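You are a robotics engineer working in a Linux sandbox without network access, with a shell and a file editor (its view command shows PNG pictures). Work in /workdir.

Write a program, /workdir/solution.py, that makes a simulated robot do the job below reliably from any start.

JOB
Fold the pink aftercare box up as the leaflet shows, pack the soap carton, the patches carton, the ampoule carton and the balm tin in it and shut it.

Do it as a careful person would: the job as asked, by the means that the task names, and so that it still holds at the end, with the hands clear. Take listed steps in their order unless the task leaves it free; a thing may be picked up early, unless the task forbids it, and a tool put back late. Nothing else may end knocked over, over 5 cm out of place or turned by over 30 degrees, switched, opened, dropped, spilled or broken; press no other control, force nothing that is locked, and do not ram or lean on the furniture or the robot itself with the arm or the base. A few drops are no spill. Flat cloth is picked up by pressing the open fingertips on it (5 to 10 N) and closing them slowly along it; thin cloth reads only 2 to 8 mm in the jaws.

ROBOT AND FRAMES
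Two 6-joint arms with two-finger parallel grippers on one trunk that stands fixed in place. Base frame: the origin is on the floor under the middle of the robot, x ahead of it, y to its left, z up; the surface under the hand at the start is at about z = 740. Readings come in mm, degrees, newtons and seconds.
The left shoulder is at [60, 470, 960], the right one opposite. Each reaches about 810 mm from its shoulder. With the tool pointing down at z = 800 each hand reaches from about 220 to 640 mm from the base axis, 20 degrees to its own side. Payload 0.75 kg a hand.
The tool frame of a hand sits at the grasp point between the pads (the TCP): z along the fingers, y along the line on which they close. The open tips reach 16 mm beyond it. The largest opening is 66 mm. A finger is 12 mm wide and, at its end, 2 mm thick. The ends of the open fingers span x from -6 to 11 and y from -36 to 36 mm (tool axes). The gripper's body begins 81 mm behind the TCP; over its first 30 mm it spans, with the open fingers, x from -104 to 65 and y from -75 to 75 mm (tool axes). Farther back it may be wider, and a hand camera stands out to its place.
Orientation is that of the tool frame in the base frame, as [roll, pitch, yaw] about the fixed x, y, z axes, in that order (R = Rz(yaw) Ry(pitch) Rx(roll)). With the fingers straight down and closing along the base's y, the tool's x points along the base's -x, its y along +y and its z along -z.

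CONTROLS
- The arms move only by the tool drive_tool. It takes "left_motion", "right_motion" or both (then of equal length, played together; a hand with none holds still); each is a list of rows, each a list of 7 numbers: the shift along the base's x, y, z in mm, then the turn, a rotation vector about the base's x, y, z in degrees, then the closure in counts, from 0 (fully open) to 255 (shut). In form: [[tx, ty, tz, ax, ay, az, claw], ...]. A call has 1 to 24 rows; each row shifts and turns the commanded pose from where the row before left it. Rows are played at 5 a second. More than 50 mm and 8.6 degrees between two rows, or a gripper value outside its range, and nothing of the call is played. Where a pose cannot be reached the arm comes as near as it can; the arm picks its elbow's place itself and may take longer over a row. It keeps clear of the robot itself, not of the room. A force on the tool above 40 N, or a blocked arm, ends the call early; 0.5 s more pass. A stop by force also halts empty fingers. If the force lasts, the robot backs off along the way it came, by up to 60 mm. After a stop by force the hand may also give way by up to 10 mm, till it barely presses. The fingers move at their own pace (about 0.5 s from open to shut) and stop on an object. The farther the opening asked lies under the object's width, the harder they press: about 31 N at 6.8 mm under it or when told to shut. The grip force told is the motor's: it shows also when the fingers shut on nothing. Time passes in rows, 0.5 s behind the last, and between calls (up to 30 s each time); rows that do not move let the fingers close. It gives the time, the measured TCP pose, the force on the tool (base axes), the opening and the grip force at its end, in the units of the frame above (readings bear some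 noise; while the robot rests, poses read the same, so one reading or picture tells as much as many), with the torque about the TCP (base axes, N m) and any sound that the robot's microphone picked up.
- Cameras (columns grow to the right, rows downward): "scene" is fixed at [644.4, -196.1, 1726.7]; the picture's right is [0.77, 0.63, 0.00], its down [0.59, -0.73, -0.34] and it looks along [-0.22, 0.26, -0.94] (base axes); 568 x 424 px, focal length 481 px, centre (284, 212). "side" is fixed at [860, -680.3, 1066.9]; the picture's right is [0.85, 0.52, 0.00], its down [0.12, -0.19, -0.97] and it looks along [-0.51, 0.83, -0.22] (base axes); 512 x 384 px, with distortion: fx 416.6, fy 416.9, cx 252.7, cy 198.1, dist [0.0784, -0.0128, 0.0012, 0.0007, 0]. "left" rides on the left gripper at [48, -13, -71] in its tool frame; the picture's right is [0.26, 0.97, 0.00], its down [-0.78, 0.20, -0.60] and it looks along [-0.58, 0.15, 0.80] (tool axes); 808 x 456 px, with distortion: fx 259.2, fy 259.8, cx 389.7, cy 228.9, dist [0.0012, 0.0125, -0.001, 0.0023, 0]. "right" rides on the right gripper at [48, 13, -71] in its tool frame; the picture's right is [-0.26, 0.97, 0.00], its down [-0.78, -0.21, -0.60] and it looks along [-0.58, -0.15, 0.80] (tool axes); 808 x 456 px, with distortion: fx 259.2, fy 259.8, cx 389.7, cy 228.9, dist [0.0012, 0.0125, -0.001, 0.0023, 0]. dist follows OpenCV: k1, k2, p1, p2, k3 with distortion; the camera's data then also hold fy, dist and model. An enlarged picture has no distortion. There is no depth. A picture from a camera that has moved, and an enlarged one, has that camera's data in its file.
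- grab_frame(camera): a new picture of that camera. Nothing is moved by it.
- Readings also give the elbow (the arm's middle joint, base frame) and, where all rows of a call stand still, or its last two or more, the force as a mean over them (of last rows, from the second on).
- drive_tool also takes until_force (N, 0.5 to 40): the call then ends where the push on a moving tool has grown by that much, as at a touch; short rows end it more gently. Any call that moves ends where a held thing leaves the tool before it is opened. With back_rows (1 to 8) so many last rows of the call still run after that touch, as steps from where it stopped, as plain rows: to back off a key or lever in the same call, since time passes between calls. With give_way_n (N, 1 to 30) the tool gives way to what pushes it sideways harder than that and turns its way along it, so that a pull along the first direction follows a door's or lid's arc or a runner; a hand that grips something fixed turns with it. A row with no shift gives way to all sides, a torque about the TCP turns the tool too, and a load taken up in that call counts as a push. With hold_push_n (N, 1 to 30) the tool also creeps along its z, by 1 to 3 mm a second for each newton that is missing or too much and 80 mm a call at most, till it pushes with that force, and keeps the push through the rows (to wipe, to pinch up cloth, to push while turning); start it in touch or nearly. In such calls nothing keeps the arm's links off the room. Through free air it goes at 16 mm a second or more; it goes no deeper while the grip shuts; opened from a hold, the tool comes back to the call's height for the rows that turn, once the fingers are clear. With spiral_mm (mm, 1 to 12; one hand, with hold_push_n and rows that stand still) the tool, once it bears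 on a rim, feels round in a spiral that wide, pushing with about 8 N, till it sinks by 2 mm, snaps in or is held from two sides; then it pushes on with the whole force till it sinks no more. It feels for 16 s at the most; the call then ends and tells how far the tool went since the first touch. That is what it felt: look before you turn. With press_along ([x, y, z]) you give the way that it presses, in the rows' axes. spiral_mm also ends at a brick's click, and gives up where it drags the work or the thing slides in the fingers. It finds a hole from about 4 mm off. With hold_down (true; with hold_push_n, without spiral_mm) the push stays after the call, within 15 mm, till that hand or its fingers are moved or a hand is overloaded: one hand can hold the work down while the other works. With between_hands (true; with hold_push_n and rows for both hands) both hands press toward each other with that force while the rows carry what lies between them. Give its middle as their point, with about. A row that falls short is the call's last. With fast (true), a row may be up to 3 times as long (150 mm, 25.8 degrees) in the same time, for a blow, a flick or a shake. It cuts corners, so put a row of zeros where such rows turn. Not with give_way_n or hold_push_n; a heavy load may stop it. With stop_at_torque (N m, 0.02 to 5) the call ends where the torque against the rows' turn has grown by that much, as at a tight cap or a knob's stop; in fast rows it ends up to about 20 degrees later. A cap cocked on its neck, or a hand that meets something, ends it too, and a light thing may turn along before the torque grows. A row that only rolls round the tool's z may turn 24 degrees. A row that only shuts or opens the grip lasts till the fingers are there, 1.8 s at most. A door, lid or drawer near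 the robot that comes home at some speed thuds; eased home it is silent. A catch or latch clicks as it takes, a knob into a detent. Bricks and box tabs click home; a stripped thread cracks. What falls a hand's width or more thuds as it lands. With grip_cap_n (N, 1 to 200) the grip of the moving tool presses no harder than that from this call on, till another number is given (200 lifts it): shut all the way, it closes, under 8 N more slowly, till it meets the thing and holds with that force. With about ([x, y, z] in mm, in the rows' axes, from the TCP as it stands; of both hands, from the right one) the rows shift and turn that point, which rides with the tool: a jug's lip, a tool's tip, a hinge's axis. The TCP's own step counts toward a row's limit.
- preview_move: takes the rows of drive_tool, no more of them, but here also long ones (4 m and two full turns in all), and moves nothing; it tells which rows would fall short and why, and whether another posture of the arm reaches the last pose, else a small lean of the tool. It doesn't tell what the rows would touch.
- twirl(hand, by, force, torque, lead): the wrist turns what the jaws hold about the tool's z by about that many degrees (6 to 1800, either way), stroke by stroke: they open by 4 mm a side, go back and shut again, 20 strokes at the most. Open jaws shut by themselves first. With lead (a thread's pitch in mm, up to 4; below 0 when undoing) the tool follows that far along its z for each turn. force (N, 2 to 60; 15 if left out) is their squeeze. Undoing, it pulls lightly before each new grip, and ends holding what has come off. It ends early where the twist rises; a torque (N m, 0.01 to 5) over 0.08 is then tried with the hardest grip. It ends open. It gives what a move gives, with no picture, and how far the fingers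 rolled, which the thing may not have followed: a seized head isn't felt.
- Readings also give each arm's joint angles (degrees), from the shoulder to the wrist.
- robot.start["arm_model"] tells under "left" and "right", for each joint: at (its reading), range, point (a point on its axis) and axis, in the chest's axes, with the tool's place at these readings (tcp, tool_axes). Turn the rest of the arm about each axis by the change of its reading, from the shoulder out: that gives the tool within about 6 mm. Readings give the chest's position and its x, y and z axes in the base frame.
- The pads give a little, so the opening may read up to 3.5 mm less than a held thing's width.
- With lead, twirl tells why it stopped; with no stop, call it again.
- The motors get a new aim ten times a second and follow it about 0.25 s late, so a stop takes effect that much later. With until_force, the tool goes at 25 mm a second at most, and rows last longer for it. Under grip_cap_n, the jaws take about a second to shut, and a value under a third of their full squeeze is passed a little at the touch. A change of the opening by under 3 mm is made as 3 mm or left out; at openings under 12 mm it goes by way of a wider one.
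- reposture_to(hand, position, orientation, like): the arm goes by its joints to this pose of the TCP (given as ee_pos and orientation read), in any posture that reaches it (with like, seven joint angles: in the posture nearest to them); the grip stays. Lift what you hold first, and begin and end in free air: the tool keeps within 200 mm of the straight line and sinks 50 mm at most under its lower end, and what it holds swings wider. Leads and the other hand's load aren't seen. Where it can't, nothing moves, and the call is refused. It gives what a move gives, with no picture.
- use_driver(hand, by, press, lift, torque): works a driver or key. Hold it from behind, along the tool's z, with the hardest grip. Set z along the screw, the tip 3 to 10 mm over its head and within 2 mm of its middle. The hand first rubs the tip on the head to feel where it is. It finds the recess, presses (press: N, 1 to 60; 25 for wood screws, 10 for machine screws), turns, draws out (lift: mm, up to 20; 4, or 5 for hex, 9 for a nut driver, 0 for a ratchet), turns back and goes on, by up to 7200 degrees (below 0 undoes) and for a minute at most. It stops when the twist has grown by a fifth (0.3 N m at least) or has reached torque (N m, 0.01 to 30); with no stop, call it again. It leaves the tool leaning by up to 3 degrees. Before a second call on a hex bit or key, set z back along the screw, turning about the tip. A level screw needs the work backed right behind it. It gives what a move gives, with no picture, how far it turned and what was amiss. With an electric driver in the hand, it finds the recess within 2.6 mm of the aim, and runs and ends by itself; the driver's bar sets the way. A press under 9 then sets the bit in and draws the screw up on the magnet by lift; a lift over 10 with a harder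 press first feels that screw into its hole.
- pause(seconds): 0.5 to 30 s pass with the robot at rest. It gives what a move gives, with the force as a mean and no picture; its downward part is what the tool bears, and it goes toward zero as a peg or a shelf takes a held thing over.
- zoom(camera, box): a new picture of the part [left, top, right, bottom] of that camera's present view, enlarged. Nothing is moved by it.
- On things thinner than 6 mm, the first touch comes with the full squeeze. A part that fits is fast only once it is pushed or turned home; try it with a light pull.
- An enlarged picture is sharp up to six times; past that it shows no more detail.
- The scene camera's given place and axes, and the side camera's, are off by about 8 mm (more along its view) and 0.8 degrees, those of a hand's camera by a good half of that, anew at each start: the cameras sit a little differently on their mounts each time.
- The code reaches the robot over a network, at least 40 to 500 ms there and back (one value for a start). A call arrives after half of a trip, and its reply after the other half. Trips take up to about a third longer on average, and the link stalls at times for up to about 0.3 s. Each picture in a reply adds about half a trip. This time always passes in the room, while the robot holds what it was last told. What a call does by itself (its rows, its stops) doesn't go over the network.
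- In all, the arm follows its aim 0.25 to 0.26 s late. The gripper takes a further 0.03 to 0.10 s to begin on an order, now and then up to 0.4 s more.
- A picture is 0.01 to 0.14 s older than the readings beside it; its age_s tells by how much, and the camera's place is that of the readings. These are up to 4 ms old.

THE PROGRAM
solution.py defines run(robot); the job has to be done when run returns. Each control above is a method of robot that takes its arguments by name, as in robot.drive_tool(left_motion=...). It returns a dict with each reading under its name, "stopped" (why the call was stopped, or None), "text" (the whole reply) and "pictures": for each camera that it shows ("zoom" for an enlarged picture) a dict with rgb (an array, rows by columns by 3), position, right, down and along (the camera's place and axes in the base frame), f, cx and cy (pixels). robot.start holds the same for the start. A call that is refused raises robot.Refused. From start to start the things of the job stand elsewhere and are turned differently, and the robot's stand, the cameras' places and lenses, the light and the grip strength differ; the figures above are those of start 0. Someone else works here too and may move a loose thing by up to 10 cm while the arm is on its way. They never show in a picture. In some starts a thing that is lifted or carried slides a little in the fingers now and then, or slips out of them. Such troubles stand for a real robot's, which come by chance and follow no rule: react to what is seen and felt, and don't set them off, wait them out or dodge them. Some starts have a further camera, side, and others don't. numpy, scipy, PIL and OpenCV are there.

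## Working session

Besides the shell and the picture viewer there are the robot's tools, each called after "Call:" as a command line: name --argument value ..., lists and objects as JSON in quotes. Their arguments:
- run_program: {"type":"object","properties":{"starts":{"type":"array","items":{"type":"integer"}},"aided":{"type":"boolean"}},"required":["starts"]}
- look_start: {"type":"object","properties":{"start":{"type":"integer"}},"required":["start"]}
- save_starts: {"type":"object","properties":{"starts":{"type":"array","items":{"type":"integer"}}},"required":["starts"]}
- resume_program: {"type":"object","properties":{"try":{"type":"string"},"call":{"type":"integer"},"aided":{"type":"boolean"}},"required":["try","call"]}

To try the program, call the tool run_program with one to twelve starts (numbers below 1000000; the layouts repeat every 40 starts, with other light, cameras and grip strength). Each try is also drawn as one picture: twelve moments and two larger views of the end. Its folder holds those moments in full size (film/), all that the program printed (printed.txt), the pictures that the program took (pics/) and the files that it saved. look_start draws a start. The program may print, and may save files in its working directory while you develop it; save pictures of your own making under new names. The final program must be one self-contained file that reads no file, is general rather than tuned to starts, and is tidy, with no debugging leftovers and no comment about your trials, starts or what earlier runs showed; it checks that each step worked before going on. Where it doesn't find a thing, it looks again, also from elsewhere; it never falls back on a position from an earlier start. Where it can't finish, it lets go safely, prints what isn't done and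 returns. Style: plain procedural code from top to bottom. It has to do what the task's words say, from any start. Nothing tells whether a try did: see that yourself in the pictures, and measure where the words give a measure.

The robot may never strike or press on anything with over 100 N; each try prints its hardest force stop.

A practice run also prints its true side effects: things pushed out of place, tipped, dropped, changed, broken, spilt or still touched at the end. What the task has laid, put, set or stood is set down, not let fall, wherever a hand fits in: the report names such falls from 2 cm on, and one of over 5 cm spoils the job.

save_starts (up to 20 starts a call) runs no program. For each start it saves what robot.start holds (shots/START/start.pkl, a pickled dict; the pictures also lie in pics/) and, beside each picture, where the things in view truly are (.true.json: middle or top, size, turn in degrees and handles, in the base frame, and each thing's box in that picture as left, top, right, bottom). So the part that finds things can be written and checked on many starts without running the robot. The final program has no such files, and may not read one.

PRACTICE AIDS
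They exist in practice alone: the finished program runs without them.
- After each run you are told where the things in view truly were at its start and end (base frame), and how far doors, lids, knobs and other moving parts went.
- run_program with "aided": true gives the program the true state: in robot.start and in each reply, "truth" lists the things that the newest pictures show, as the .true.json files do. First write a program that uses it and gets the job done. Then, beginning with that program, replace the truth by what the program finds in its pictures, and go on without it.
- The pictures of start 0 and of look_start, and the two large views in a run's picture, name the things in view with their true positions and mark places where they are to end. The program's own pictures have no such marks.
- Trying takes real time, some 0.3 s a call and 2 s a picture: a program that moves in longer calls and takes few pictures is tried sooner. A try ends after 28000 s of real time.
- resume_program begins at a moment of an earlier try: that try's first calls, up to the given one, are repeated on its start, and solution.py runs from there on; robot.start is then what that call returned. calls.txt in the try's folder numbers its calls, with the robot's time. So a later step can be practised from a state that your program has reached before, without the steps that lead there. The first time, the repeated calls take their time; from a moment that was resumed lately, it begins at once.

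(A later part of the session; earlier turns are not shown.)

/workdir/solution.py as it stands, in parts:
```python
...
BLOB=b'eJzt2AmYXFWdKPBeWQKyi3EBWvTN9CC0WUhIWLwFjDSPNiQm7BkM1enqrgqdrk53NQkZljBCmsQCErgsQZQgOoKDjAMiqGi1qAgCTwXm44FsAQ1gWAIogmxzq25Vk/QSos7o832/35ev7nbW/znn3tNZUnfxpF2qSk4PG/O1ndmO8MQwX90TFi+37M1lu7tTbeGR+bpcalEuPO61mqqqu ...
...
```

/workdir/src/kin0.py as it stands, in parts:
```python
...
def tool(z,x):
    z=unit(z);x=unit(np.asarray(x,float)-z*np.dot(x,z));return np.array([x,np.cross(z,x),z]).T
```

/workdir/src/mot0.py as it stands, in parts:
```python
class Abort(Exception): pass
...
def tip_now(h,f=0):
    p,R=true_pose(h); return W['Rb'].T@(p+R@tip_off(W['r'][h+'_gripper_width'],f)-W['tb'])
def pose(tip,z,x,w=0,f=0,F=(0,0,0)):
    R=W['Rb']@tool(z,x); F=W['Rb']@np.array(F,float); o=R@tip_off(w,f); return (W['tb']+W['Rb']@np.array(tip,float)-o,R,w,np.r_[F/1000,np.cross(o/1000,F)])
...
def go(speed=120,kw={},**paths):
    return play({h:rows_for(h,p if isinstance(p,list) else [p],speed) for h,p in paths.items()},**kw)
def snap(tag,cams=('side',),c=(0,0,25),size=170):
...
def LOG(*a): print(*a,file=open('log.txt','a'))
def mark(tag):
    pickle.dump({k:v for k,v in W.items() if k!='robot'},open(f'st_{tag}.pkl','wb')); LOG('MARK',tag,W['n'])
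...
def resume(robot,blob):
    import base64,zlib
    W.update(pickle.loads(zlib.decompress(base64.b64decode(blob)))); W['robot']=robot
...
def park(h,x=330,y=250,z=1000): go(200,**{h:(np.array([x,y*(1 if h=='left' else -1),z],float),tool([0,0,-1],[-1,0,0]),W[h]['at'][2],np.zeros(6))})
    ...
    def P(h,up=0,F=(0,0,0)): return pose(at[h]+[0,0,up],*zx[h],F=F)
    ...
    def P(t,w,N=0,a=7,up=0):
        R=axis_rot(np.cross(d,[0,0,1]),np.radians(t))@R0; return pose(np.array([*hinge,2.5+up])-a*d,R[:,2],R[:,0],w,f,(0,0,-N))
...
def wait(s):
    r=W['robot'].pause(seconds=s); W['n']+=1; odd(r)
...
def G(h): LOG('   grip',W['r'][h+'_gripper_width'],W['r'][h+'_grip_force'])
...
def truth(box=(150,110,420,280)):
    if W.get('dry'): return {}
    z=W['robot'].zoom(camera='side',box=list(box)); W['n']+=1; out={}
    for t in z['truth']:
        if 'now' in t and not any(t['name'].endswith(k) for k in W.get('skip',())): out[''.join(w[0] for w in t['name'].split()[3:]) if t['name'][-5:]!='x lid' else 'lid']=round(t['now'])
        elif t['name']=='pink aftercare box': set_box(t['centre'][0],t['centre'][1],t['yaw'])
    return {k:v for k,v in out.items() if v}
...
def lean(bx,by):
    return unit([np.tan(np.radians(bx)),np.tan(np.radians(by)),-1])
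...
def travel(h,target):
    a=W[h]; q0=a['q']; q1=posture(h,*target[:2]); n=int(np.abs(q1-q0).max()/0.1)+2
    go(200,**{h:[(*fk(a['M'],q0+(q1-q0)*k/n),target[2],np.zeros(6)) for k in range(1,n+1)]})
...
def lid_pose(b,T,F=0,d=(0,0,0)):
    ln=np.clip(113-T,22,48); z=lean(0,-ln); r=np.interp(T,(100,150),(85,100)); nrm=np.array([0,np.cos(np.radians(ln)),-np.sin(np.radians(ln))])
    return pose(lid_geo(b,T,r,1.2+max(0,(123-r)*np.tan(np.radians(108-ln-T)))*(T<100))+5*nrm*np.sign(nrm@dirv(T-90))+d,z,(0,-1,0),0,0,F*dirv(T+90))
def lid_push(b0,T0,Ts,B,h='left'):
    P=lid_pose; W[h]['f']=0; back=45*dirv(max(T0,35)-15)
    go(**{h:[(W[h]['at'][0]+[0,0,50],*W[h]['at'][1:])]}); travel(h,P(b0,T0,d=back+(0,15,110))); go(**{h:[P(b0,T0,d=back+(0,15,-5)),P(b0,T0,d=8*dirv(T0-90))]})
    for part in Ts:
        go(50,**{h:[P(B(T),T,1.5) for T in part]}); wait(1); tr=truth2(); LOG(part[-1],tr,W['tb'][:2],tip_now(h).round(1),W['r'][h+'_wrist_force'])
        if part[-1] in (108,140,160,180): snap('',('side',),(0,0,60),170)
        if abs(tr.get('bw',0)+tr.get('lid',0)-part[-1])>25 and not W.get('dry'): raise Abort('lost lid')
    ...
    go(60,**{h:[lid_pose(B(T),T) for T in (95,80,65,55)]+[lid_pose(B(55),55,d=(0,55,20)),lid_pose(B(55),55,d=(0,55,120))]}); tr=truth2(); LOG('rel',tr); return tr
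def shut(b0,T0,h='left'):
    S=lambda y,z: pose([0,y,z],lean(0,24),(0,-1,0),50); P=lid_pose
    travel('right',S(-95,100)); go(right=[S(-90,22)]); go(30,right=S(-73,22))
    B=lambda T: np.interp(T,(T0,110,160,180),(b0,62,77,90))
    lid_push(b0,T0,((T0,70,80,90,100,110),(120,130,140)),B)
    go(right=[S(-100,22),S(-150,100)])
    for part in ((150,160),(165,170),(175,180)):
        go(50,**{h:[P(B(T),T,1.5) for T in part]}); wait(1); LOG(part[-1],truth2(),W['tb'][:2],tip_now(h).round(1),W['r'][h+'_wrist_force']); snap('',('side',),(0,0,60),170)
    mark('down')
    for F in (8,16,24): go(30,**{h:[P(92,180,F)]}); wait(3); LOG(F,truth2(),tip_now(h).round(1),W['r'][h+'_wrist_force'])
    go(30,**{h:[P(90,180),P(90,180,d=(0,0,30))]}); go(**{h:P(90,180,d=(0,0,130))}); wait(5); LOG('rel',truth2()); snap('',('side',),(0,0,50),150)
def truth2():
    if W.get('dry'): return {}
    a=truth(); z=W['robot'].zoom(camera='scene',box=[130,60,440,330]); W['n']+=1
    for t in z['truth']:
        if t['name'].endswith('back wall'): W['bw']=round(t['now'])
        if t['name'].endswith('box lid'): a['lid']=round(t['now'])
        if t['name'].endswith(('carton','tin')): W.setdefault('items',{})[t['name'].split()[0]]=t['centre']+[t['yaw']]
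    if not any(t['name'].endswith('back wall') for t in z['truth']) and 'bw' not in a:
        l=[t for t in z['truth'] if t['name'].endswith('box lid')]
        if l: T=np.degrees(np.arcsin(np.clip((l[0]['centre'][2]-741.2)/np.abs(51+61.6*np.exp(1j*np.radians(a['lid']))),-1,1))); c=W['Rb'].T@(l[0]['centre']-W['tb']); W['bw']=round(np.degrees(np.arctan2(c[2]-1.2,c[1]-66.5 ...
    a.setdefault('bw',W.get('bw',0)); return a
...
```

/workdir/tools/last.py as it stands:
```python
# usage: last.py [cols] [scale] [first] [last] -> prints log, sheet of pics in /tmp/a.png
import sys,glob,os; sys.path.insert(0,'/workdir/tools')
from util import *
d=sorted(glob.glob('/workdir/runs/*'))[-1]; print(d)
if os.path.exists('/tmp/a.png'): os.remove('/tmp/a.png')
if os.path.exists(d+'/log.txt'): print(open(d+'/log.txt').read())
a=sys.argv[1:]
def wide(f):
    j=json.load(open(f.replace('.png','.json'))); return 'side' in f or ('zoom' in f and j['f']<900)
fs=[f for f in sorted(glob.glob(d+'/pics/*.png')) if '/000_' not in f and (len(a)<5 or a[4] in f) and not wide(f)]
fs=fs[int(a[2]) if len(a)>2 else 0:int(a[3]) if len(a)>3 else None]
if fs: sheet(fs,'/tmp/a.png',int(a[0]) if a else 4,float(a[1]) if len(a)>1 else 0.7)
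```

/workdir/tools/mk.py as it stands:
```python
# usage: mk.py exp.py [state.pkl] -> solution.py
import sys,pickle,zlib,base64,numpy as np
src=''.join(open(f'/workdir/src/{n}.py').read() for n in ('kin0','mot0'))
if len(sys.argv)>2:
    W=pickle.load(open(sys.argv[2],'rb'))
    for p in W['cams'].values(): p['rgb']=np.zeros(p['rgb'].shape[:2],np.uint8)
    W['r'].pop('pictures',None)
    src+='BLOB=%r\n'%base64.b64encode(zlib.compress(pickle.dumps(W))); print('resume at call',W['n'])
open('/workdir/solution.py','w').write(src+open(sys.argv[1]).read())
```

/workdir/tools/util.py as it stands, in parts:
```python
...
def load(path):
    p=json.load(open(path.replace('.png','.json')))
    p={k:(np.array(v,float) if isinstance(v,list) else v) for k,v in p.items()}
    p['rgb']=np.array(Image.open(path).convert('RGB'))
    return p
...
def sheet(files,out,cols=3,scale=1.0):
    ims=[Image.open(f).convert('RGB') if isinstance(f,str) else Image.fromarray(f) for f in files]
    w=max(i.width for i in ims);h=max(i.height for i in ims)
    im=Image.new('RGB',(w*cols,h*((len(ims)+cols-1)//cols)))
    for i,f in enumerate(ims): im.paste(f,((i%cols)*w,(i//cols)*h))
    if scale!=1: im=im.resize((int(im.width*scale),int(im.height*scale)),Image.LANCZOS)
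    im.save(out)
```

```bash
cd /workdir && python tools/last.py 3 0.7 | cut -c1-250
```

```text
/workdir/runs/049_start5
   grip 42.6 9.7
   grip 45.2 0.0
soap [-44.  25.  13.] -46.0 [320.  34. 740.]
   grip 44.6 9.6
[493.0, -161.0, 757.0, -47.0]
press [5.8, 4.7, 8.7] [648.78577169 -66.54849527 778.24710607]
 625 {'box': [320.0, 34.0, 741.0, -46.0, 0], 'llw': 87, 'lf': 84, 'rlw': 91, 'rbe': 84, 'lid': 14, 'rs': 89, 'lbe': 84, 'bw': 33} ('l', [-186.4, 189.7, 245.2], [4.7, -4.2, 2.0]) ('r', [302.6, 174.6, 24.3], [5.8, 4.7, 8.7])
[8.5, 7.6, 1.7] [ 582.21094275 -127.39103359  775.58809347]
[562.0, -151.0, 757.0, -43.0]
   grip 46.2 8.7
   grip 50.2 0.0
patches [34. 24. 12.] -46.0 [321.  35. 740.]
press [4.5, 4.0, 9.4] [575.41813115  -1.1483378  776.69695032]
 644 {'box': [321.0, 35.0, 741.0, -46.0, 0], 'rlw': 91, 'rbe': 84, 'rs': 89, 'lid': 14, 'llw': 87, 'bw': 32, 'lf': 84, 'lbe': 84} ('l', [-186.3, 188.3, 245.2], [4.5, -3.1, 1.4]) ('r', [203.1, 164.5, 21.9], [4.5, 4.0, 9.4])
[7.1, 8.9, 3.7] [503.60559378 -69.18107995 775.20234511]
[487.0, -87.0, 757.0, -45.0]
   grip 29.0 9.6
   grip 34.0 0.0
ampoule [ 32. -18.  12.] -46.0 [318.  30. 740.]
   grip 44.6 9.5
   grip 49.8 0.1
balm [-37. -22.  12.] -47.0 [318.  30. 740.]
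 670 {'box': [318.0, 30.0, 741.0, -47.0, 0], 'wt': 82, 'lfe': 90, 'iw': 97, 'ls': 89, 'fw': 90, 'lbe': 84, 'bw': 32, 'rs': 89, 'rbe': 84, 'llw': 87} ('l', [-191.3, 190.6, 245.2], [4.5, -3.3, 1.6]) ('r', [-38.3, -23.1, 88.3], [0.5, 1.1, -2.6])
MARK packed 670
   grip 8.6 25.7
carried [362.  83. 740.] -42.0
MARK carried 680
110 {'lid': 25, 'lf': 84, 'llw': 87, 'rlw': 91, 'bw': 80} [364.  86.] [ -0.9  62.7 128.8] [8.8, -4.7, -1.2]
140 {'lid': 47, 'lf': 84, 'llw': 87, 'rlw': 91, 'bw': 90} [364.  87.] [  0.4  15.8 109.4] [2.1, 1.6, 2.6]
 697 {'box': [364.0, 87.0, 741.0, -42.0, 0], 'fw': 90, 'iw': 98, 'wt': 81, 'lid': 47, 'rfe': 90, 'lfe': 90, 'lf': 84, 'llw': 87, 'rlw': 91, 'bw': 90} ('l', [0.4, 15.8, 109.4], [2.1, 1.6, 2.6]) ('r', [-0.8, -74.3, 18.3], [-4.4, -5.5, 3.0])
160 {'lid': 63, 'lf': 84, 'llw': 87, 'rlw': 91, 'bw': 90} [352.  70.] [-3.7  0.7 87.2] [1.7, 1.7, 2.5]
 703 {'box': [352.0, 70.0, 741.0, -42.0, 0], 'lid': 63, 'lf': 84, 'wt': 81, 'llw': 87, 'rlw': 91, 'bw': 90, 'iw': 98, 'fw': 90, 'lbe': 90, 'rbe': 90} ('l', [-3.7, 0.7, 87.2], [1.7, 1.7, 2.5]) ('r', [-3.3, -130.8, 96.8], [3.6, 6.6, -1.9])
170 {'lid': 71, 'lf': 83, 'llw': 87, 'bw': 90, 'rlw': 91} [340.  47.] [-3.7 -3.8 76.4] [-0.4, 3.3, 6.9]
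 708 {'box': [340.0, 47.0, 741.0, -42.0, 0], 'lid': 71, 'lf': 83, 'wt': 81, 'llw': 87, 'iw': 98, 'bw': 90, 'rlw': 91, 'fw': 90, 'lbe': 90, 'ls': 89} ('l', [-3.7, -3.8, 76.4], [-0.4, 3.3, 6.9]) ('r', [-9.8, -105.6, 96.8], [3.0, 6.8, -1.8])
180 {'lid': 82, 'lf': 55, 'bw': 90, 'llw': 88, 'rlw': 91} [329.  18.] [ 0.1  0.6 76.3] [-3.5, 13.3, 19.6]
 713 {'box': [329.0, 18.0, 741.0, -42.0, 0], 'lid': 82, 'lf': 55, 'wt': 81, 'iw': 98, 'bw': 90, 'fw': 90, 'llw': 88, 'rlw': 91, 'lfe': 90, 'ls': 89} ('l', [0.1, 0.6, 76.3], [-3.5, 13.3, 19.6]) ('r', [-21.0, -76.7, 96.8], [2.1, 6.7, -2.7])
MARK down 713
8 {'lid': 87, 'lf': 12, 'bw': 90, 'llw': 88, 'rlw': 91} [-3.7 -7.1 57.3] [-2.6, 9.7, 12.7]
16 {'lid': 87, 'lf': 10, 'bw': 90, 'llw': 88, 'rlw': 91} [-3.4 -7.6 56.1] [-2.6, 13.1, 20.7]
  TEXT 722 ['left hand out of reach, approached as far as the arm can: row 3 (row 3: the arm would meet the other arm; shor']
24 {'lid': 88, 'lf': -13, 'bw': 90, 'llw': 88, 'rlw': 91} [-4.  -8.  55.9] [-2.5, 13.6, 23.7]
  TEXT 726 ['left hand out of reach, approached as far as the arm can: row 17 (row 17: the arm would meet the other arm; sh']
  TEXT 727 ['left hand out of reach, approached as far as the arm can: row 1 (row 1: the arm would meet the other arm; shor']
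rel {'lid': 74, 'lf': 17, 'llw': 87, 'rlw': 91, 'bw': 85}
 731 {'box': [311.0, -29.0, 741.0, -43.0, 0], 'lid': 74, 'lf': 17, 'wt': 81, 'llw': 87, 'iw': 98, 'fw': 90, 'lfe': 90, 'rlw': 91, 'ls': 89, 'rfe': 90} ('l', [0.4, -24.2, 88.6], [0.1, 0.2, -3.4]) ('r', [-38.8, -32.0, 96.2], [1.6, 4.6, -2.3])
  TEXT 732 ['right hand out of reach, approached as far as the arm can: row 1 (row 1: the arm would meet the other arm; sho']
{'lid': 74, 'lf': 17, 'llw': 87, 'rlw': 91, 'bw': 85}
MARK shut 735
```

View /tmp/a.png

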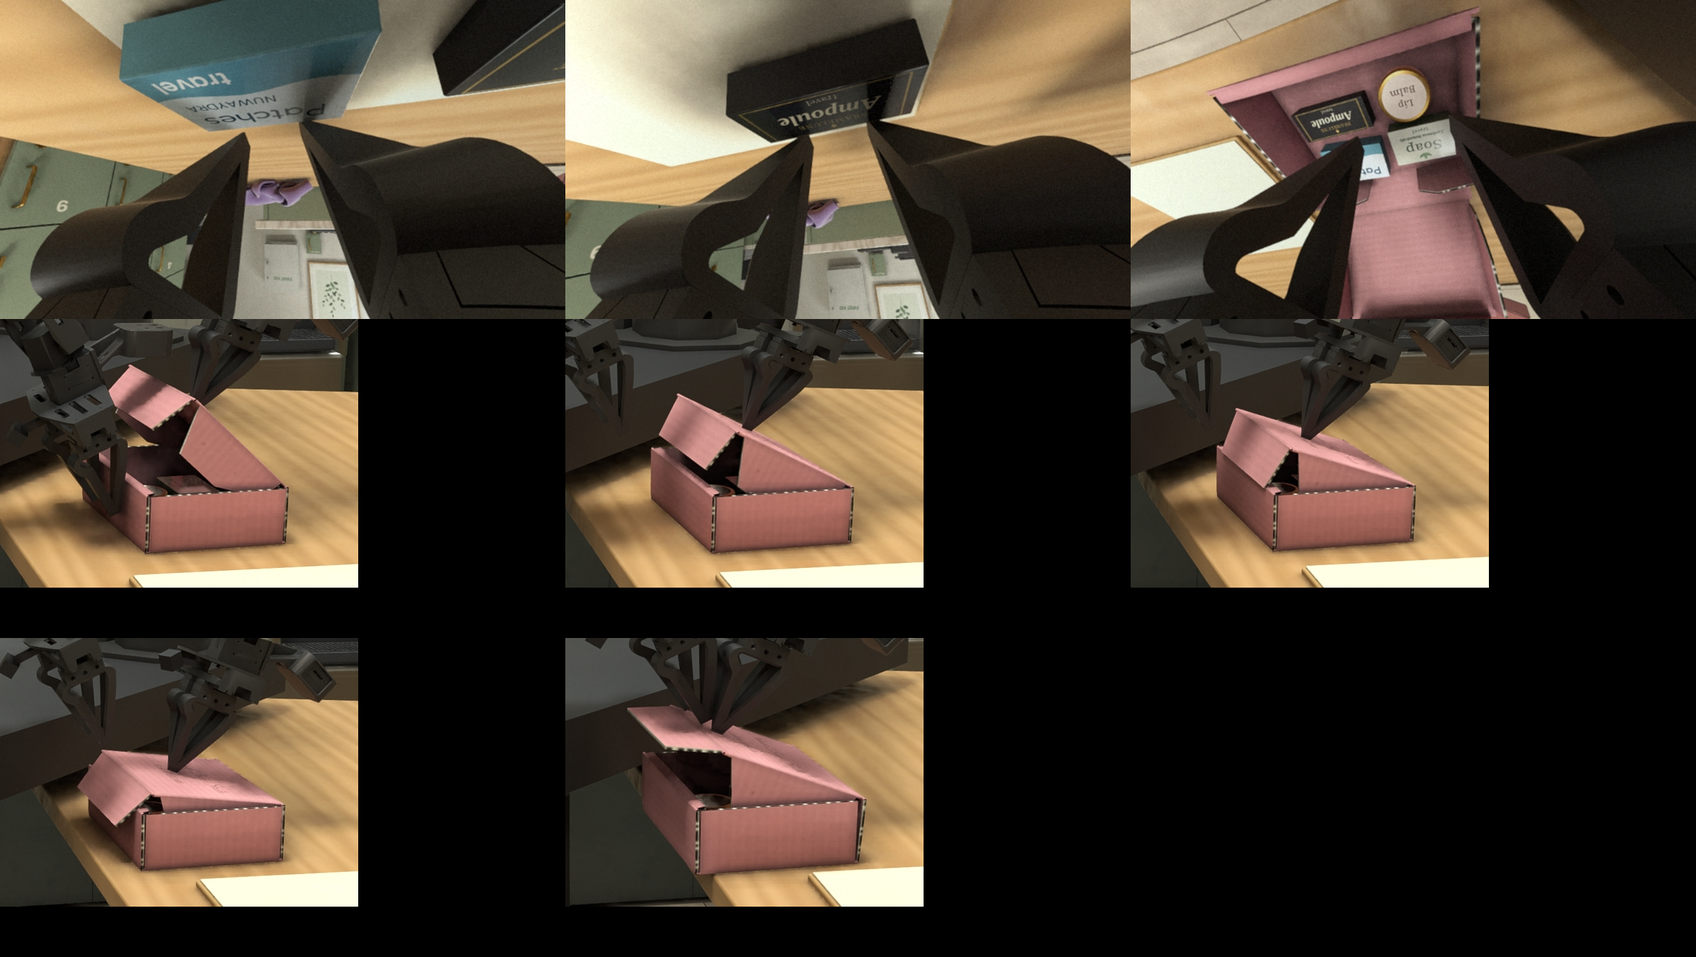

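```bash
cd /workdir
python - <<'E'
s=open('src/mot0.py').read()
i=s.index('def shut('); j=s.index('def truth2')
s=s[:i]+'''def shut(b0,T0,h='left',ln=40):
    x=(-1,0,0); f=int(np.sign(tool([0,0,-1],x)[1,1])); W['right']['f']=f
    S=lambda y,z,w,F=0: pose([0,y,z],lean(0,ln),x,w,f,(0,0,-F)); P=lid_pose
    travel('right',S(-48,120,34)); go(right=[S(-48,65,34)]); go(30,dict(grip_cap_n=8),right=[S(-48,47,34),S(-53.5,49,18.5),S(-53.5,49,18.5,4)]); G('right'); snap('hook',('side','right'),(0,-60,50),80)
    B=lambda T: np.interp(T,(T0,110,135),(b0,76,90))
    lid_push(b0,T0,((T0,70,80,90,100,110),(120,130,140)),B)
    for part in ((150,),(157,),(164,),(170,)):
        go(40,**{h:[P(B(T),T,2) for T in part]}); wait(1); snap(part[-1],('side',),(0,-40,70),90)
    mark('in'); go(40,right=[S(-53.5,49,18.5),S(-58,57,24),S(-75,62,24)]); go(right=S(-140,130,24)); snap('off',('side',),(0,-40,70),90)
    go(30,**{h:[P(90,175,2),P(90,180,3)]}); wait(2); snap('down',('side',),(0,-40,70),90); mark('down')
    for F in (8,16): go(30,**{h:[P(90,180,F)]}); wait(3); LOG(F,truth(),tip_now(h).round(1),W['r'][h+'_wrist_force'])
    go(30,**{h:[P(90,180),P(90,180,d=(0,0,30))]}); go(**{h:P(90,180,d=(0,0,130))}); wait(5); LOG('rel',truth2()); snap('',('side',),(0,0,50),150)
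'''+s[j:]
s=s.replace("r=np.interp(T,(100,150),(85,100))","r=np.interp(T,(100,150),(85,92))")
open('src/mot0.py','w').write(s)
E
cat > exp/e6.py <<'E'
def main(robot):
    resume(robot,BLOB)
    tr=truth2(); shut(tr.get('bw',33),tr.get('bw',33)+tr.get('lid',14)); park('right'); wait(10); LOG(truth2()); mark('shut')
E
python tools/mk.py exp/e6.py runs/049_start5/st_carried.pkl && python tools/dry.py | cut -c1-300
```

```text
resume at call 680
  call 683 {'rlim': 2}
hook   call 685 {'lreach': 11}
110 140  150 157   call 695 {'hands': 23}
164   call 697 {'hands': 16}
170 unreachable right 4 [301.  11. 807.] [ 68.  33. 105. -71.  13. 175.]
unreachable right 4 [301.  11. 807.] [ 68.  33. 105. -71.  13. 175.] 
```

```bash
cd /workdir && sed -i "s/    x=(-1,0,0); f=int(np.sign(tool(\[0,0,-1\],x)\[1,1\])); W\['right'\]\['f'\]=f/    x=(1,0,0); f=int(np.sign(tool([0,0,-1],x)[1,1])); W['right']['f']=f/" src/mot0.py && python tools/mk.py exp/e6.py runs/049_start5/st_carried.pkl && python tools/dry.py | cut -c1-300
```

```text
resume at call 680
  call 684 {'rplat': 9}
hook   call 686 {'lreach': 11}
110 140  150 157   call 696 {'hands': 23}
164   call 698 {'hands': 16}
170   call 700 {'rplat': 11, 'hands': 16}
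  call 701 {'rplat': 8}
off down 8 16 rel  {} 
```

Call:
resume_program --try "049_start5" --call 680 --aided true

```text
start 5: the program ran to its end; ended at 1316 s after 54 calls; force stops 0; side effects: none; picture: runs/050_start5/film.png
truly, at the start (base frame, mm): pink aftercare box middle [338.0, 89.0, 741.0], turned -21.0 degrees; soap carton middle [477.0, -87.0, 758.0], turned -48.0 degrees; pink aftercare box inside top [339.0, 91.0, 743.0], turned -21.0 degrees; patches carton middle [626.0, -88.0, 757.0], turned -48.0 degrees; ampoule carton middle [559.0, -13.0, 757.0], turned -48.0 degrees; balm tin middle [544.0, -161.0, 757.0], turned -48.0 degrees; pink aftercare box back wall middle [371.0, 176.0, 741.0], turned to -0.0 degrees (shut 90.0, open 0.0); pink aftercare box front wall middle [306.0, 3.0, 741.0], turned to -0.0 degrees (shut 90.0, open 0.0); pink aftercare box left side middle [233.0, 129.0, 741.0], turned to -0.0 degrees (shut 90.0, open 0.0); pink aftercare box right side middle [443.0, 50.0, 741.0], turned to -0.0 degrees (shut 90.0, open 0.0); pink aftercare box left back ear middle [266.0, 215.0, 741.0], turned to 0.0 degrees (shut 90.0, open 0.0); pink aftercare box wall top middle [295.0, -24.0, 741.0], turned to -0.0 degrees (shut 90.0, open 0.0); pink aftercare box right back ear middle [475.0, 136.0, 741.0], turned to 0.0 degrees (shut 90.0, open 0.0); pink aftercare box left front ear middle [201.0, 42.0, 741.0], turned to -0.0 degrees (shut 90.0, open 0.0); pink aftercare box right front ear middle [410.0, -37.0, 741.0], turned to -0.0 degrees (shut 90.0, open 0.0); pink aftercare box inner wall middle [285.0, -51.0, 741.0], turned to -0.0 degrees (shut 90.0, open 0.0)
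truly, at the end (base frame, mm): pink aftercare box middle [361.0, 84.0, 741.0], turned -42.0 degrees; soap carton middle [347.0, 132.0, 753.0], turned -42.0 degrees; pink aftercare box inside top [362.0, 85.0, 743.0], turned -42.0 degrees; patches carton middle [410.0, 88.0, 752.0], turned -46.0 degrees; ampoule carton middle [374.0, 48.0, 752.0], turned -41.0 degrees; balm tin middle [320.0, 92.0, 752.0], turned -42.0 degrees; pink aftercare box lid flap middle [392.0, 118.0, 893.0], turned to 92.2 degrees (shut 90.0, open 0.0); pink aftercare box lid middle [417.0, 145.0, 840.0], turned to 55.0 degrees (shut 90.0, open 0.0); pink aftercare box wall top middle [319.0, 36.0, 793.0], turned to 81.1 degrees (shut 90.0, open 0.0); pink aftercare box left lid wing middle [342.0, 186.0, 838.0], turned to 87.1 degrees (shut 90.0, open 0.0); pink aftercare box right lid wing middle [464.0, 76.0, 838.0], turned to 90.9 degrees (shut 90.0, open 0.0); pink aftercare box inner wall middle [321.0, 39.0, 768.0], turned to 98.0 degrees (shut 90.0, open 0.0); pink aftercare box front wall middle [316.0, 34.0, 767.0], turned to 89.5 degrees (shut 90.0, open 0.0); pink aftercare box left side middle [297.0, 142.0, 767.0], turned to 89.6 degrees (shut 90.0, open 0.0); pink aftercare box right side middle [426.0, 25.0, 767.0], turned to 89.6 degrees (shut 90.0, open 0.0); pink aftercare box left back ear middle [361.0, 171.0, 767.0], turned to 86.8 degrees (shut 90.0, open 0.0)
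truly, parts that move: pink aftercare box back wall turns from 90 (shut) to 0 (open) degrees: -0 at the start, -0 to 90.5 on the way, 90.5 at the end; pink aftercare box front wall turns from 90 (shut) to 0 (open) degrees: -0 at the start, -0 to 89.6 on the way, 89.5 at the end; pink aftercare box left side turns from 90 (shut) to 0 (open) degrees: -0 at the start, -0 to 89.6 on the way, 89.6 at the end; pink aftercare box right side turns from 90 (shut) to 0 (open) degrees: -0 at the start, -0 to 89.6 on the way, 89.6 at the end; pink aftercare box left back ear turns from 90 (shut) to 0 (open) degrees: 0 at the start, 0 to 86.8 on the way, 86.8 at the end; pink aftercare box wall top turns from 90 (shut) to 0 (open) degrees: -0 at the start, -0 to 82.5 on the way, 81.1 at the end; pink aftercare box right back ear turns from 90 (shut) to 0 (open) degrees: 0 at the start, 0 to 84 on the way, 83.5 at the end; pink aftercare box left front ear turns from 90 (shut) to 0 (open) degrees: -0 at the start, -0 to -0 on the way, -0 at the end
```

```bash
cd /workdir && python tools/last.py 4 0.7 | cut -c1-270
```

```text
/workdir/runs/050_start5
   grip 20.1 6.6
hook 688 {'box': [364.0, 85.0, 742.0, -42.0, 0], 'wt': 81, 'fw': 90, 'iw': 98, 'rfe': 90, 'ls': 89, 'rs': 89, 'lbe': 84, 'rbe': 84, 'bw': 31, 'llw': 87} ('l', [-170.6, 134.1, 245.1], [4.7, -3.3, 2.1]) ('r', [-0.8, -55.6, 42.4], [0.6, 2.5, 3.9])
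110 {'lid': 25, 'lf': 84, 'llw': 87, 'rlw': 91, 'bw': 84} [364.  85.] [ -2.   51.5 131.6] [3.2, -0.7, -1.5]
140 {'lid': 49, 'lf': 84, 'llw': 87, 'rlw': 91, 'bw': 90} [364.  85.] [ -0.3   4.6 108.3] [2.3, 1.4, 2.7]
 700 {'box': [364.0, 85.0, 743.0, -42.0, 1], 'wt': 81, 'fw': 90, 'iw': 98, 'lid': 49, 'lf': 84, 'rfe': 90, 'llw': 87, 'rlw': 91, 'bw': 90, 'ls': 89} ('l', [-0.3, 4.6, 108.3], [2.3, 1.4, 2.7]) ('r', [-1.3, -55.9, 42.1], [-0.7, -2.0, 7.9])
150 703 {'box': [363.0, 85.0, 742.0, -42.0, 1], 'wt': 81, 'fw': 90, 'iw': 98, 'lid': 59, 'lf': 93, 'rfe': 90, 'llw': 87, 'rlw': 91, 'bw': 90, 'ls': 89} ('l', [-0.2, -1.1, 99.7], [-2.6, 6.3, 7.1]) ('r', [-1.3, -55.9, 42.1], [-0.5, 0.7, 6.9])
157 706 {'box': [363.0, 85.0, 742.0, -42.0, 1], 'wt': 81, 'fw': 90, 'iw': 98, 'lid': 65, 'lf': 102, 'rfe': 90, 'llw': 87, 'rlw': 91, 'bw': 90, 'ls': 89} ('l', [-0.6, -8.5, 87.1], [1.8, 2.2, 5.3]) ('r', [-1.4, -55.9, 42.0], [-0.3, -2.6, 7.4])
164 709 {'box': [363.0, 85.0, 742.0, -42.0, 1], 'wt': 81, 'fw': 90, 'iw': 98, 'lf': 108, 'lid': 72, 'rfe': 90, 'rlw': 91, 'llw': 87, 'bw': 90, 'rs': 89} ('l', [0.9, -16.9, 79.4], [4.0, 2.3, 5.6]) ('r', [-1.3, -56.0, 42.0], [-0.9, -1.3, 8.1])
170 712 {'box': [363.0, 85.0, 742.0, -42.0, 1], 'wt': 81, 'lf': 111, 'fw': 90, 'iw': 98, 'lid': 80, 'rfe': 90, 'rlw': 91, 'llw': 88, 'bw': 90, 'ls': 89} ('l', [0.4, -22.5, 70.7], [3.4, 0.1, 4.3]) ('r', [-1.3, -56.0, 42.0], [-0.5, -1.0, 7.5])
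MARK in 712
off 715 {'box': [362.0, 83.0, 741.0, -42.0, 0], 'lid': 80, 'lf': 98, 'wt': 81, 'iw': 98, 'fw': 90, 'rlw': 91, 'llw': 88, 'rfe': 90, 'bw': 90, 'ls': 89} ('l', [-0.1, -26.0, 69.3], [1.9, 0.5, 3.3]) ('r', [-1.3, -141.5, 126.5], [1.3, 4.2, -3.8])
down 718 {'box': [362.0, 83.0, 741.0, -42.0, 0], 'lid': 90, 'wt': 81, 'lf': 92, 'iw': 98, 'fw': 90, 'rfe': 90, 'llw': 88, 'rlw': 91, 'bw': 90, 'ls': 89} ('l', [-0.4, -27.3, 54.5], [2.9, -0.7, 3.8]) ('r', [-1.1, -142.3, 126.8], [2.4, 5.6, -4.6])
MARK down 718
8 {'lid': 93, 'lf': 92, 'llw': 88, 'bw': 90, 'rlw': 91} [ -1.6 -25.4  49.5] [3.0, -2.3, 8.7]
16 {'lid': 93, 'lf': 92, 'llw': 88, 'bw': 90, 'rlw': 91} [ -0.9 -24.7  49.3] [3.6, -2.8, 15.8]
rel {'lf': 92, 'lid': 55, 'llw': 87, 'rlw': 91, 'bw': 50}
 730 {'box': [361.0, 84.0, 741.0, -42.0, 0], 'lf': 92, 'wt': 81, 'fw': 90, 'iw': 98, 'lid': 55, 'rfe': 90, 'llw': 87, 'rlw': 91, 'ls': 90, 'rs': 90} ('l', [-0.0, -30.7, 187.0], [0.9, 0.8, -3.7]) ('r', [0.5, -139.6, 126.8], [2.1, 5.9, -3.1])
{'lf': 92, 'lid': 55, 'llw': 87, 'rlw': 91, 'bw': 50}
MARK shut 734
```

View /tmp/a.png

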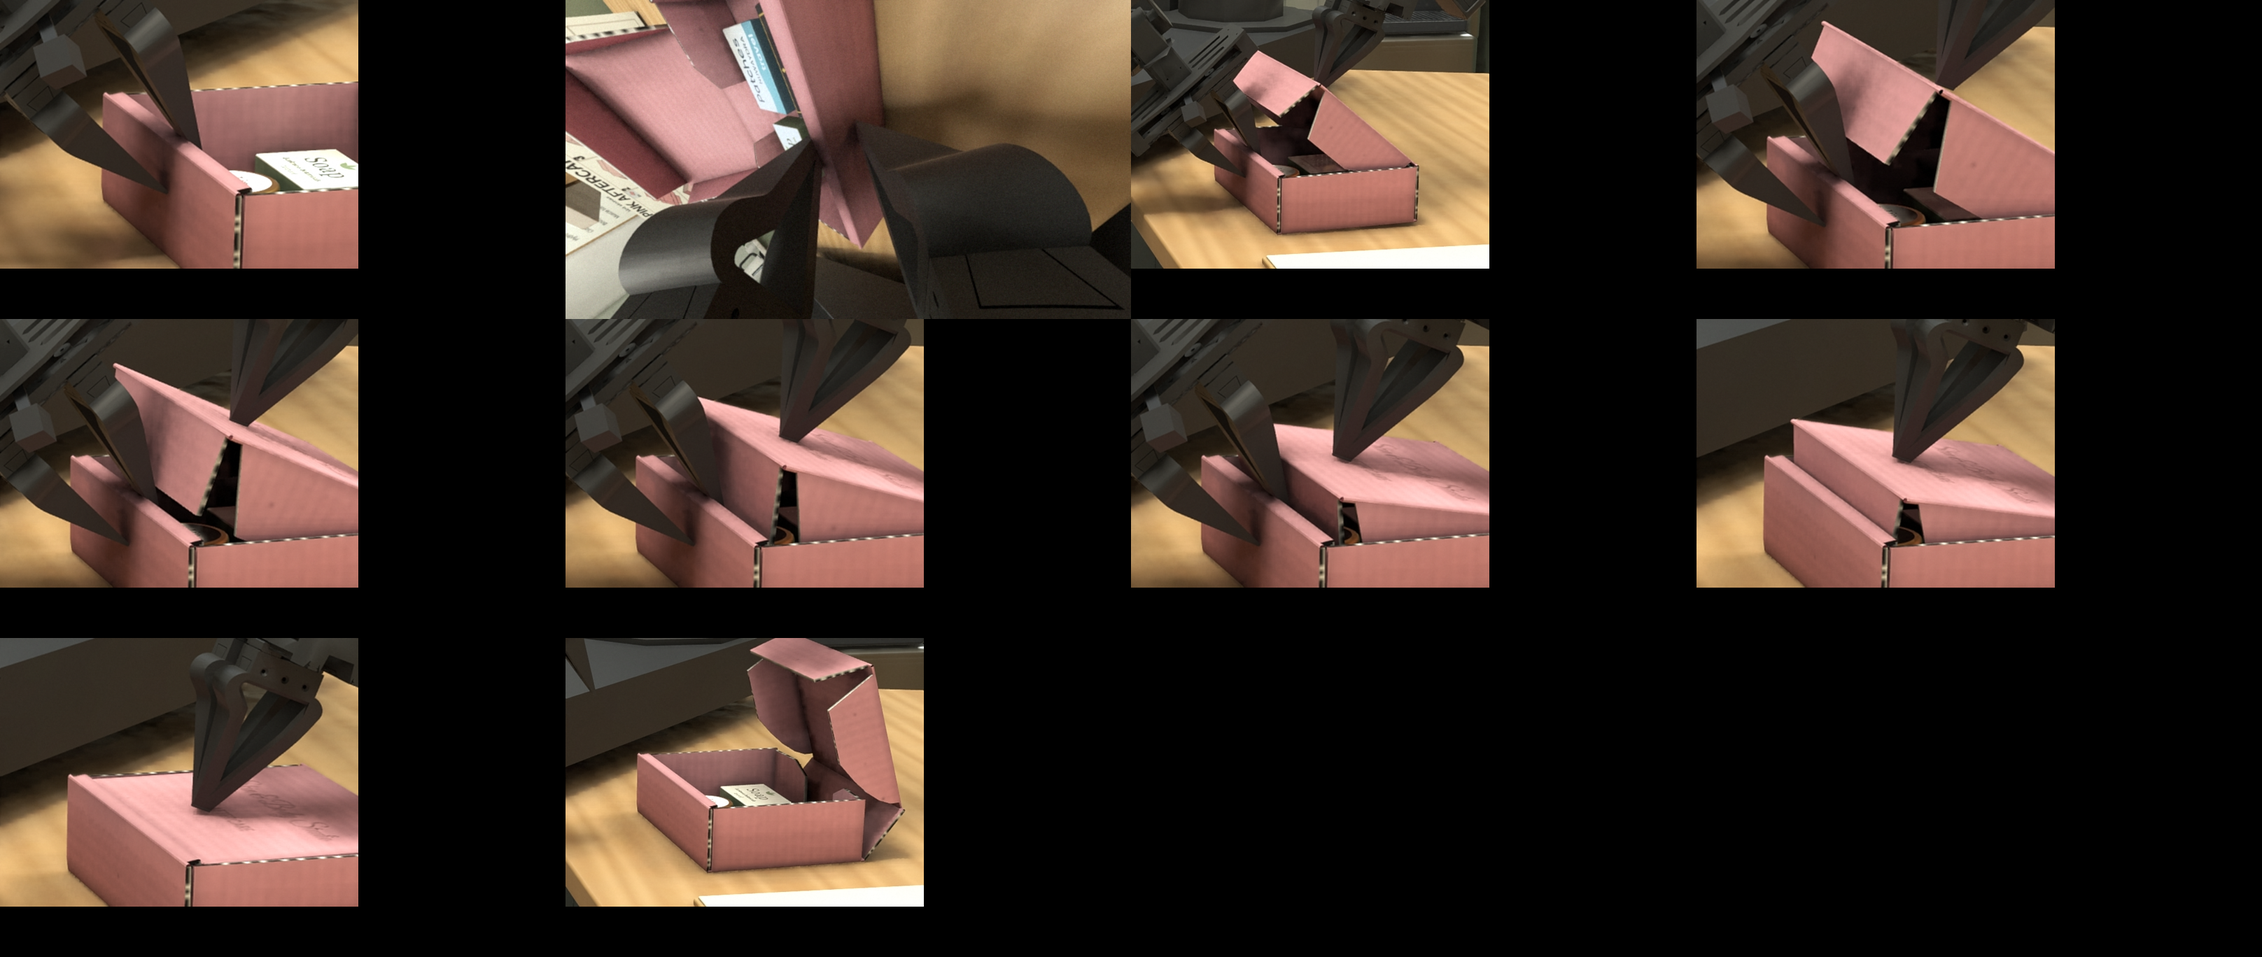

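```bash
cd /workdir
ls runs/050_start5; head -c 600 runs/050_start5/calls.txt; echo; tail -n 22 runs/050_start5/calls.txt | cut -c1-200; grep -il "click\|sound\|heard" runs/*/*.txt | head; python - <<'E'
import pickle
W=pickle.load(open('/workdir/runs/050_start5/st_down.pkl','rb')); print(W['r'].keys()); print(W['r']['text'])
E
```

```text
calls.txt
film
film.png
log.txt
pics
printed.txt
solution.py
st_down.pkl
st_in.pkl
st_shut.pkl
1 1.6 s reposture_to
2 4.0 s reposture_to
3 4.0 s grab_frame
4 7.2 s drive_tool
5 8.8 s drive_tool
6 10.6 s drive_tool
7 12.1 s drive_tool
8 12.2 s grab_frame
9 13.4 s drive_tool
10 16.0 s drive_tool
11 17.6 s drive_tool
12 20.3 s drive_tool
13 20.4 s grab_frame
14 22.2 s drive_tool
15 23.9 s drive_tool
16 25.3 s drive_tool
17 27.4 s drive_tool
18 27.5 s grab_frame
19 29.7 s drive_tool
20 31.4 s drive_tool
21 33.0 s drive_tool
22 35.0 s drive_tool
23 35.1 s grab_frame
24 36.9 s drive_tool
25 39.4 s drive_tool
26 40.7 s drive_tool
27 43.3 s drive_tool
28 43.3 s grab_frame
29 44.9 s drive_tool
3
713 1274.5 s drive_tool
714 1275.8 s drive_tool
715 1275.9 s zoom
716 1277.3 s drive_tool
717 1279.8 s pause
718 1279.9 s zoom
719 1281.2 s drive_tool
720 1284.7 s pause
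721 1284.8 s zoom
722 1286.2 s drive_tool
723 1289.7 s pause
724 1289.8 s zoom
725 1293.0 s drive_tool
726 1294.7 s drive_tool
727 1300.2 s pause
728 1300.3 s zoom
729 1300.4 s zoom
730 1300.5 s zoom
731 1305.3 s drive_tool
732 1315.8 s pause
733 1315.9 s zoom
734 1316.0 s zoom
dict_keys(['stopped', 'text', 'clock', 'left_ee_pos', 'left_orientation', 'left_wrist_force', 'left_ft_torque', 'left_gripper_width', 'left_grip_force', 'left_joint angles', 'left_elbow', 'right_ee_pos', 'right_orientation', 'right_wrist_force', 'right_ft_torque', 'right_gripper_width', 'right_grip_force', 'right_joint angles', 'right_elbow', "left joints allow a turn about the tool's z of", 'chest position', 'chest axes', 'truth', 'pictures'])
clock: 1277.3
left_ee_pos: [349.3, 71.5, 809.1]
left_orientation: [178.6, -21.1, -130.1]
left_wrist_force: [2.9, -0.7, 3.8]
left_ft_torque: [0.08, -0.01, 0.01]
left_gripper_width: 0.0
left_grip_force: 2.7
left_joint angles: [45.6, 38.4, 0.0, 84.4, 24.9, 59.1, 81.9]
left_elbow: [223.0, 303.1, 1158.1]
right_ee_pos: [257.9, -32.0, 873.9]
right_orientation: [-139.6, -2.7, -41.0]
right_wrist_force: [2.4, 5.6, -4.6]
right_ft_torque: [0.06, 0.04, -0.01]
right_gripper_width: 23.8
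right_grip_force: 0.0
right_joint angles: [72.7, 16.5, 0.0, 116.5, -61.3, 19.6, -13.3]
right_elbow: [102.0, -334.0, 1231.1]
left joints allow a turn about the tool's z of: [250.0, -90.0]
chest position: [-0.0, -0.0, 960.0]
chest axes: [[1.0, 0.0, 0.0], [0.0, 1.0, 0.0], [0.0, 0.0, 1.0]]
```

```bash
cd /workdir && ls pics runs/00[1-4]*/pics | head -60
```

```text
pics:

runs/003_start4/pics:
000_left.json
000_left.png
000_right.json
000_right.png
000_scene.json
000_scene.png
000_side.json
000_side.png
001_zoom.json
001_zoom.png
002_zoom.json
002_zoom.png
003_zoom.json
003_zoom.png
004_zoom.json
004_zoom.png
005_zoom.json
005_zoom.png
006_zoom.json
006_zoom.png
007_zoom.json
007_zoom.png

runs/004_start5/pics:
000_left.json
000_left.png
000_right.json
000_right.png
000_scene.json
000_scene.png
000_side.json
000_side.png
001_zoom.json
001_zoom.png
002_zoom.json
002_zoom.png
003_zoom.json
003_zoom.png
004_zoom.json
004_zoom.png
005_zoom.json
005_zoom.png
006_zoom.json
006_zoom.png
007_zoom.json
007_zoom.png
008_zoom.json
008_zoom.png
009_zoom.json
009_zoom.png
010_zoom.json
010_zoom.png
011_zoom.json
011_zoom.png
012_zoom.json
012_zoom.png
```

```bash
cd /workdir && ls runs/001*/pics runs/002*/pics 2>/dev/null | grep png | tr '\n' ' '; python - <<'E'
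import sys,glob; sys.path.insert(0,'tools')
from util import *
fs=sorted(glob.glob('runs/001*/pics/*zoom.png')+glob.glob('runs/002*/pics/*zoom.png'))[:16]
print(fs); sheet(fs,'/tmp/a.png',4,0.5)
E
```

```text
[]Traceback (most recent call last):
  File "<stdin>", line 4, in <module>
  File "/workdir/tools/util.py", line 24, in sheet
    w=max(i.width for i in ims);h=max(i.height for i in ims)
ValueError: max() iterable argument is empty
```

View /tmp/a.png

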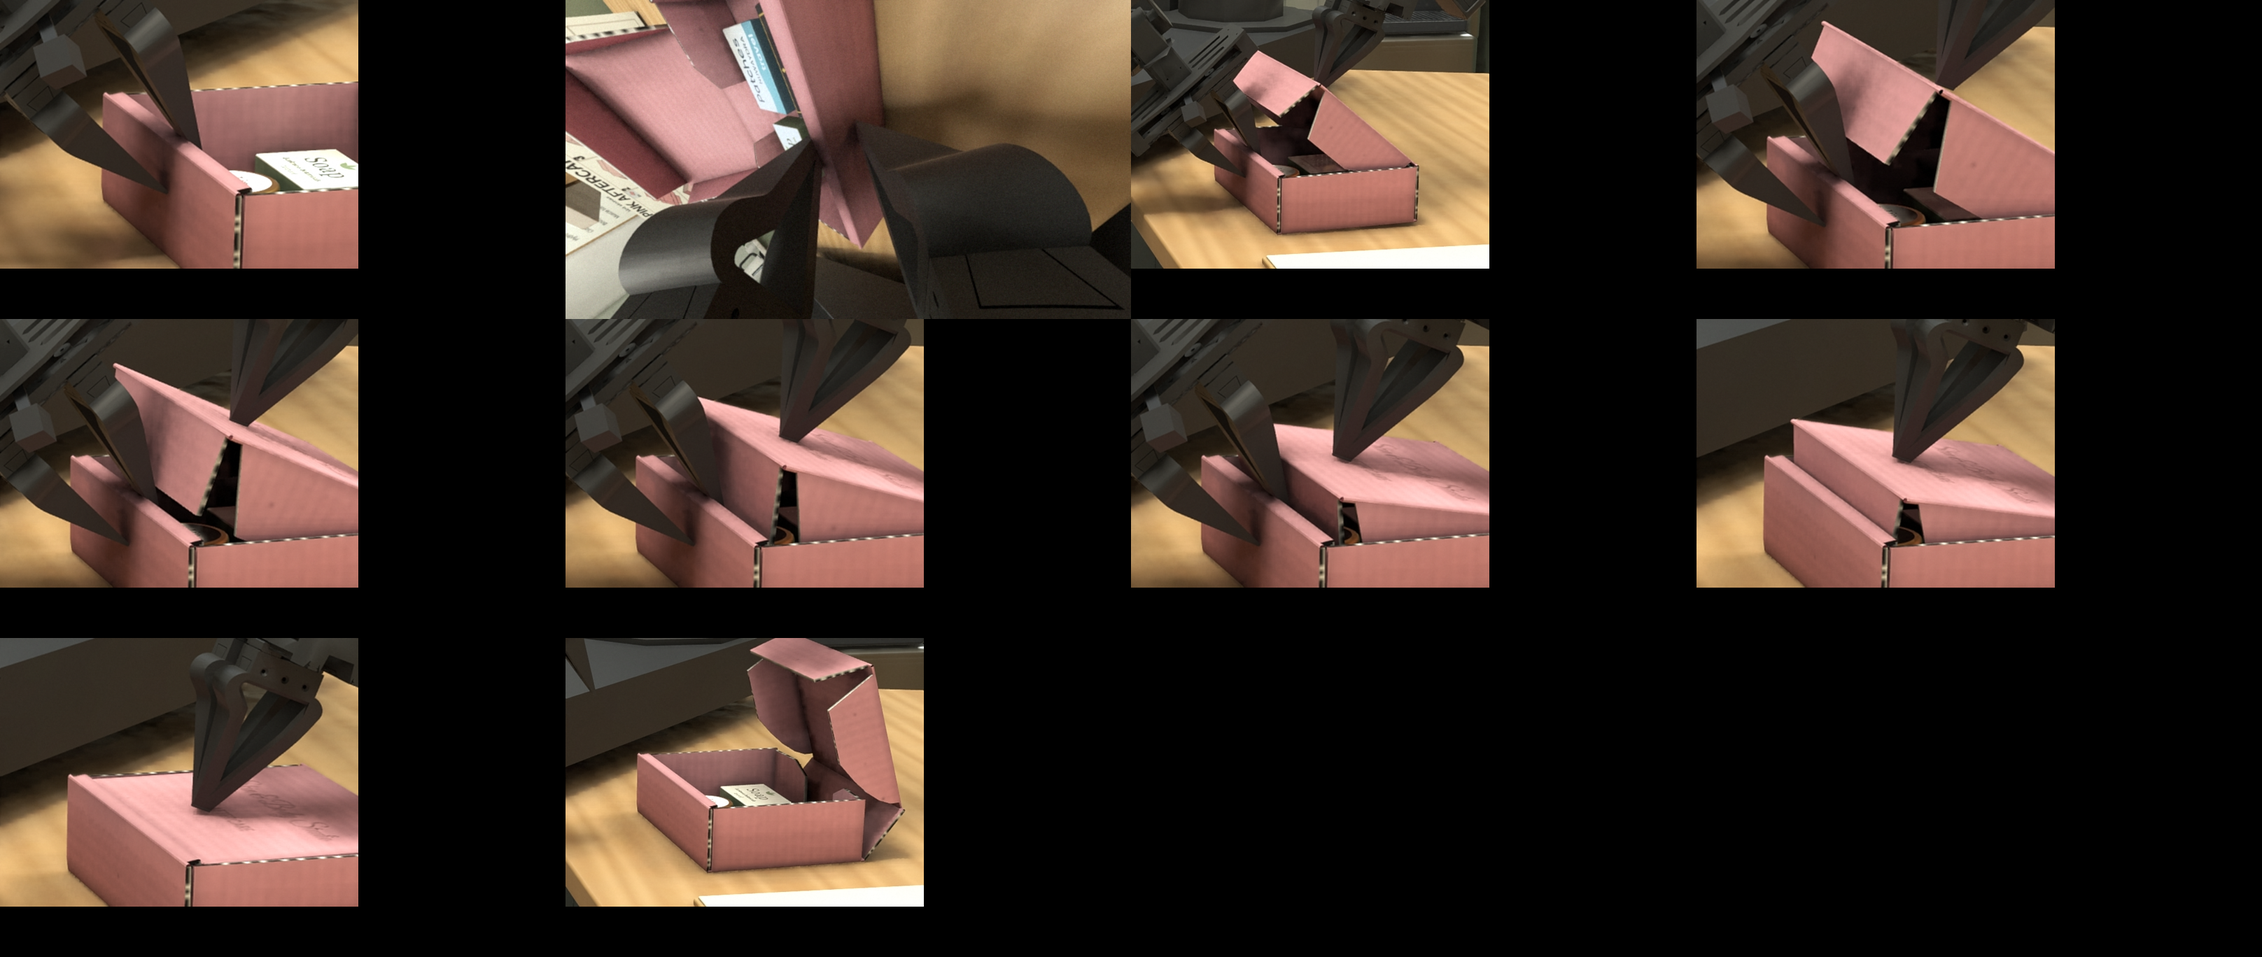

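```bash
cd /workdir && python - <<'E'
import sys,glob; sys.path.insert(0,'tools')
from util import *
fs=sorted(glob.glob('runs/003*/pics/*zoom.png')+glob.glob('runs/004*/pics/*zoom.png'))[:20]
sheet(fs,'/tmp/b.png',5,0.4)
E
```

```text
(no output)
```

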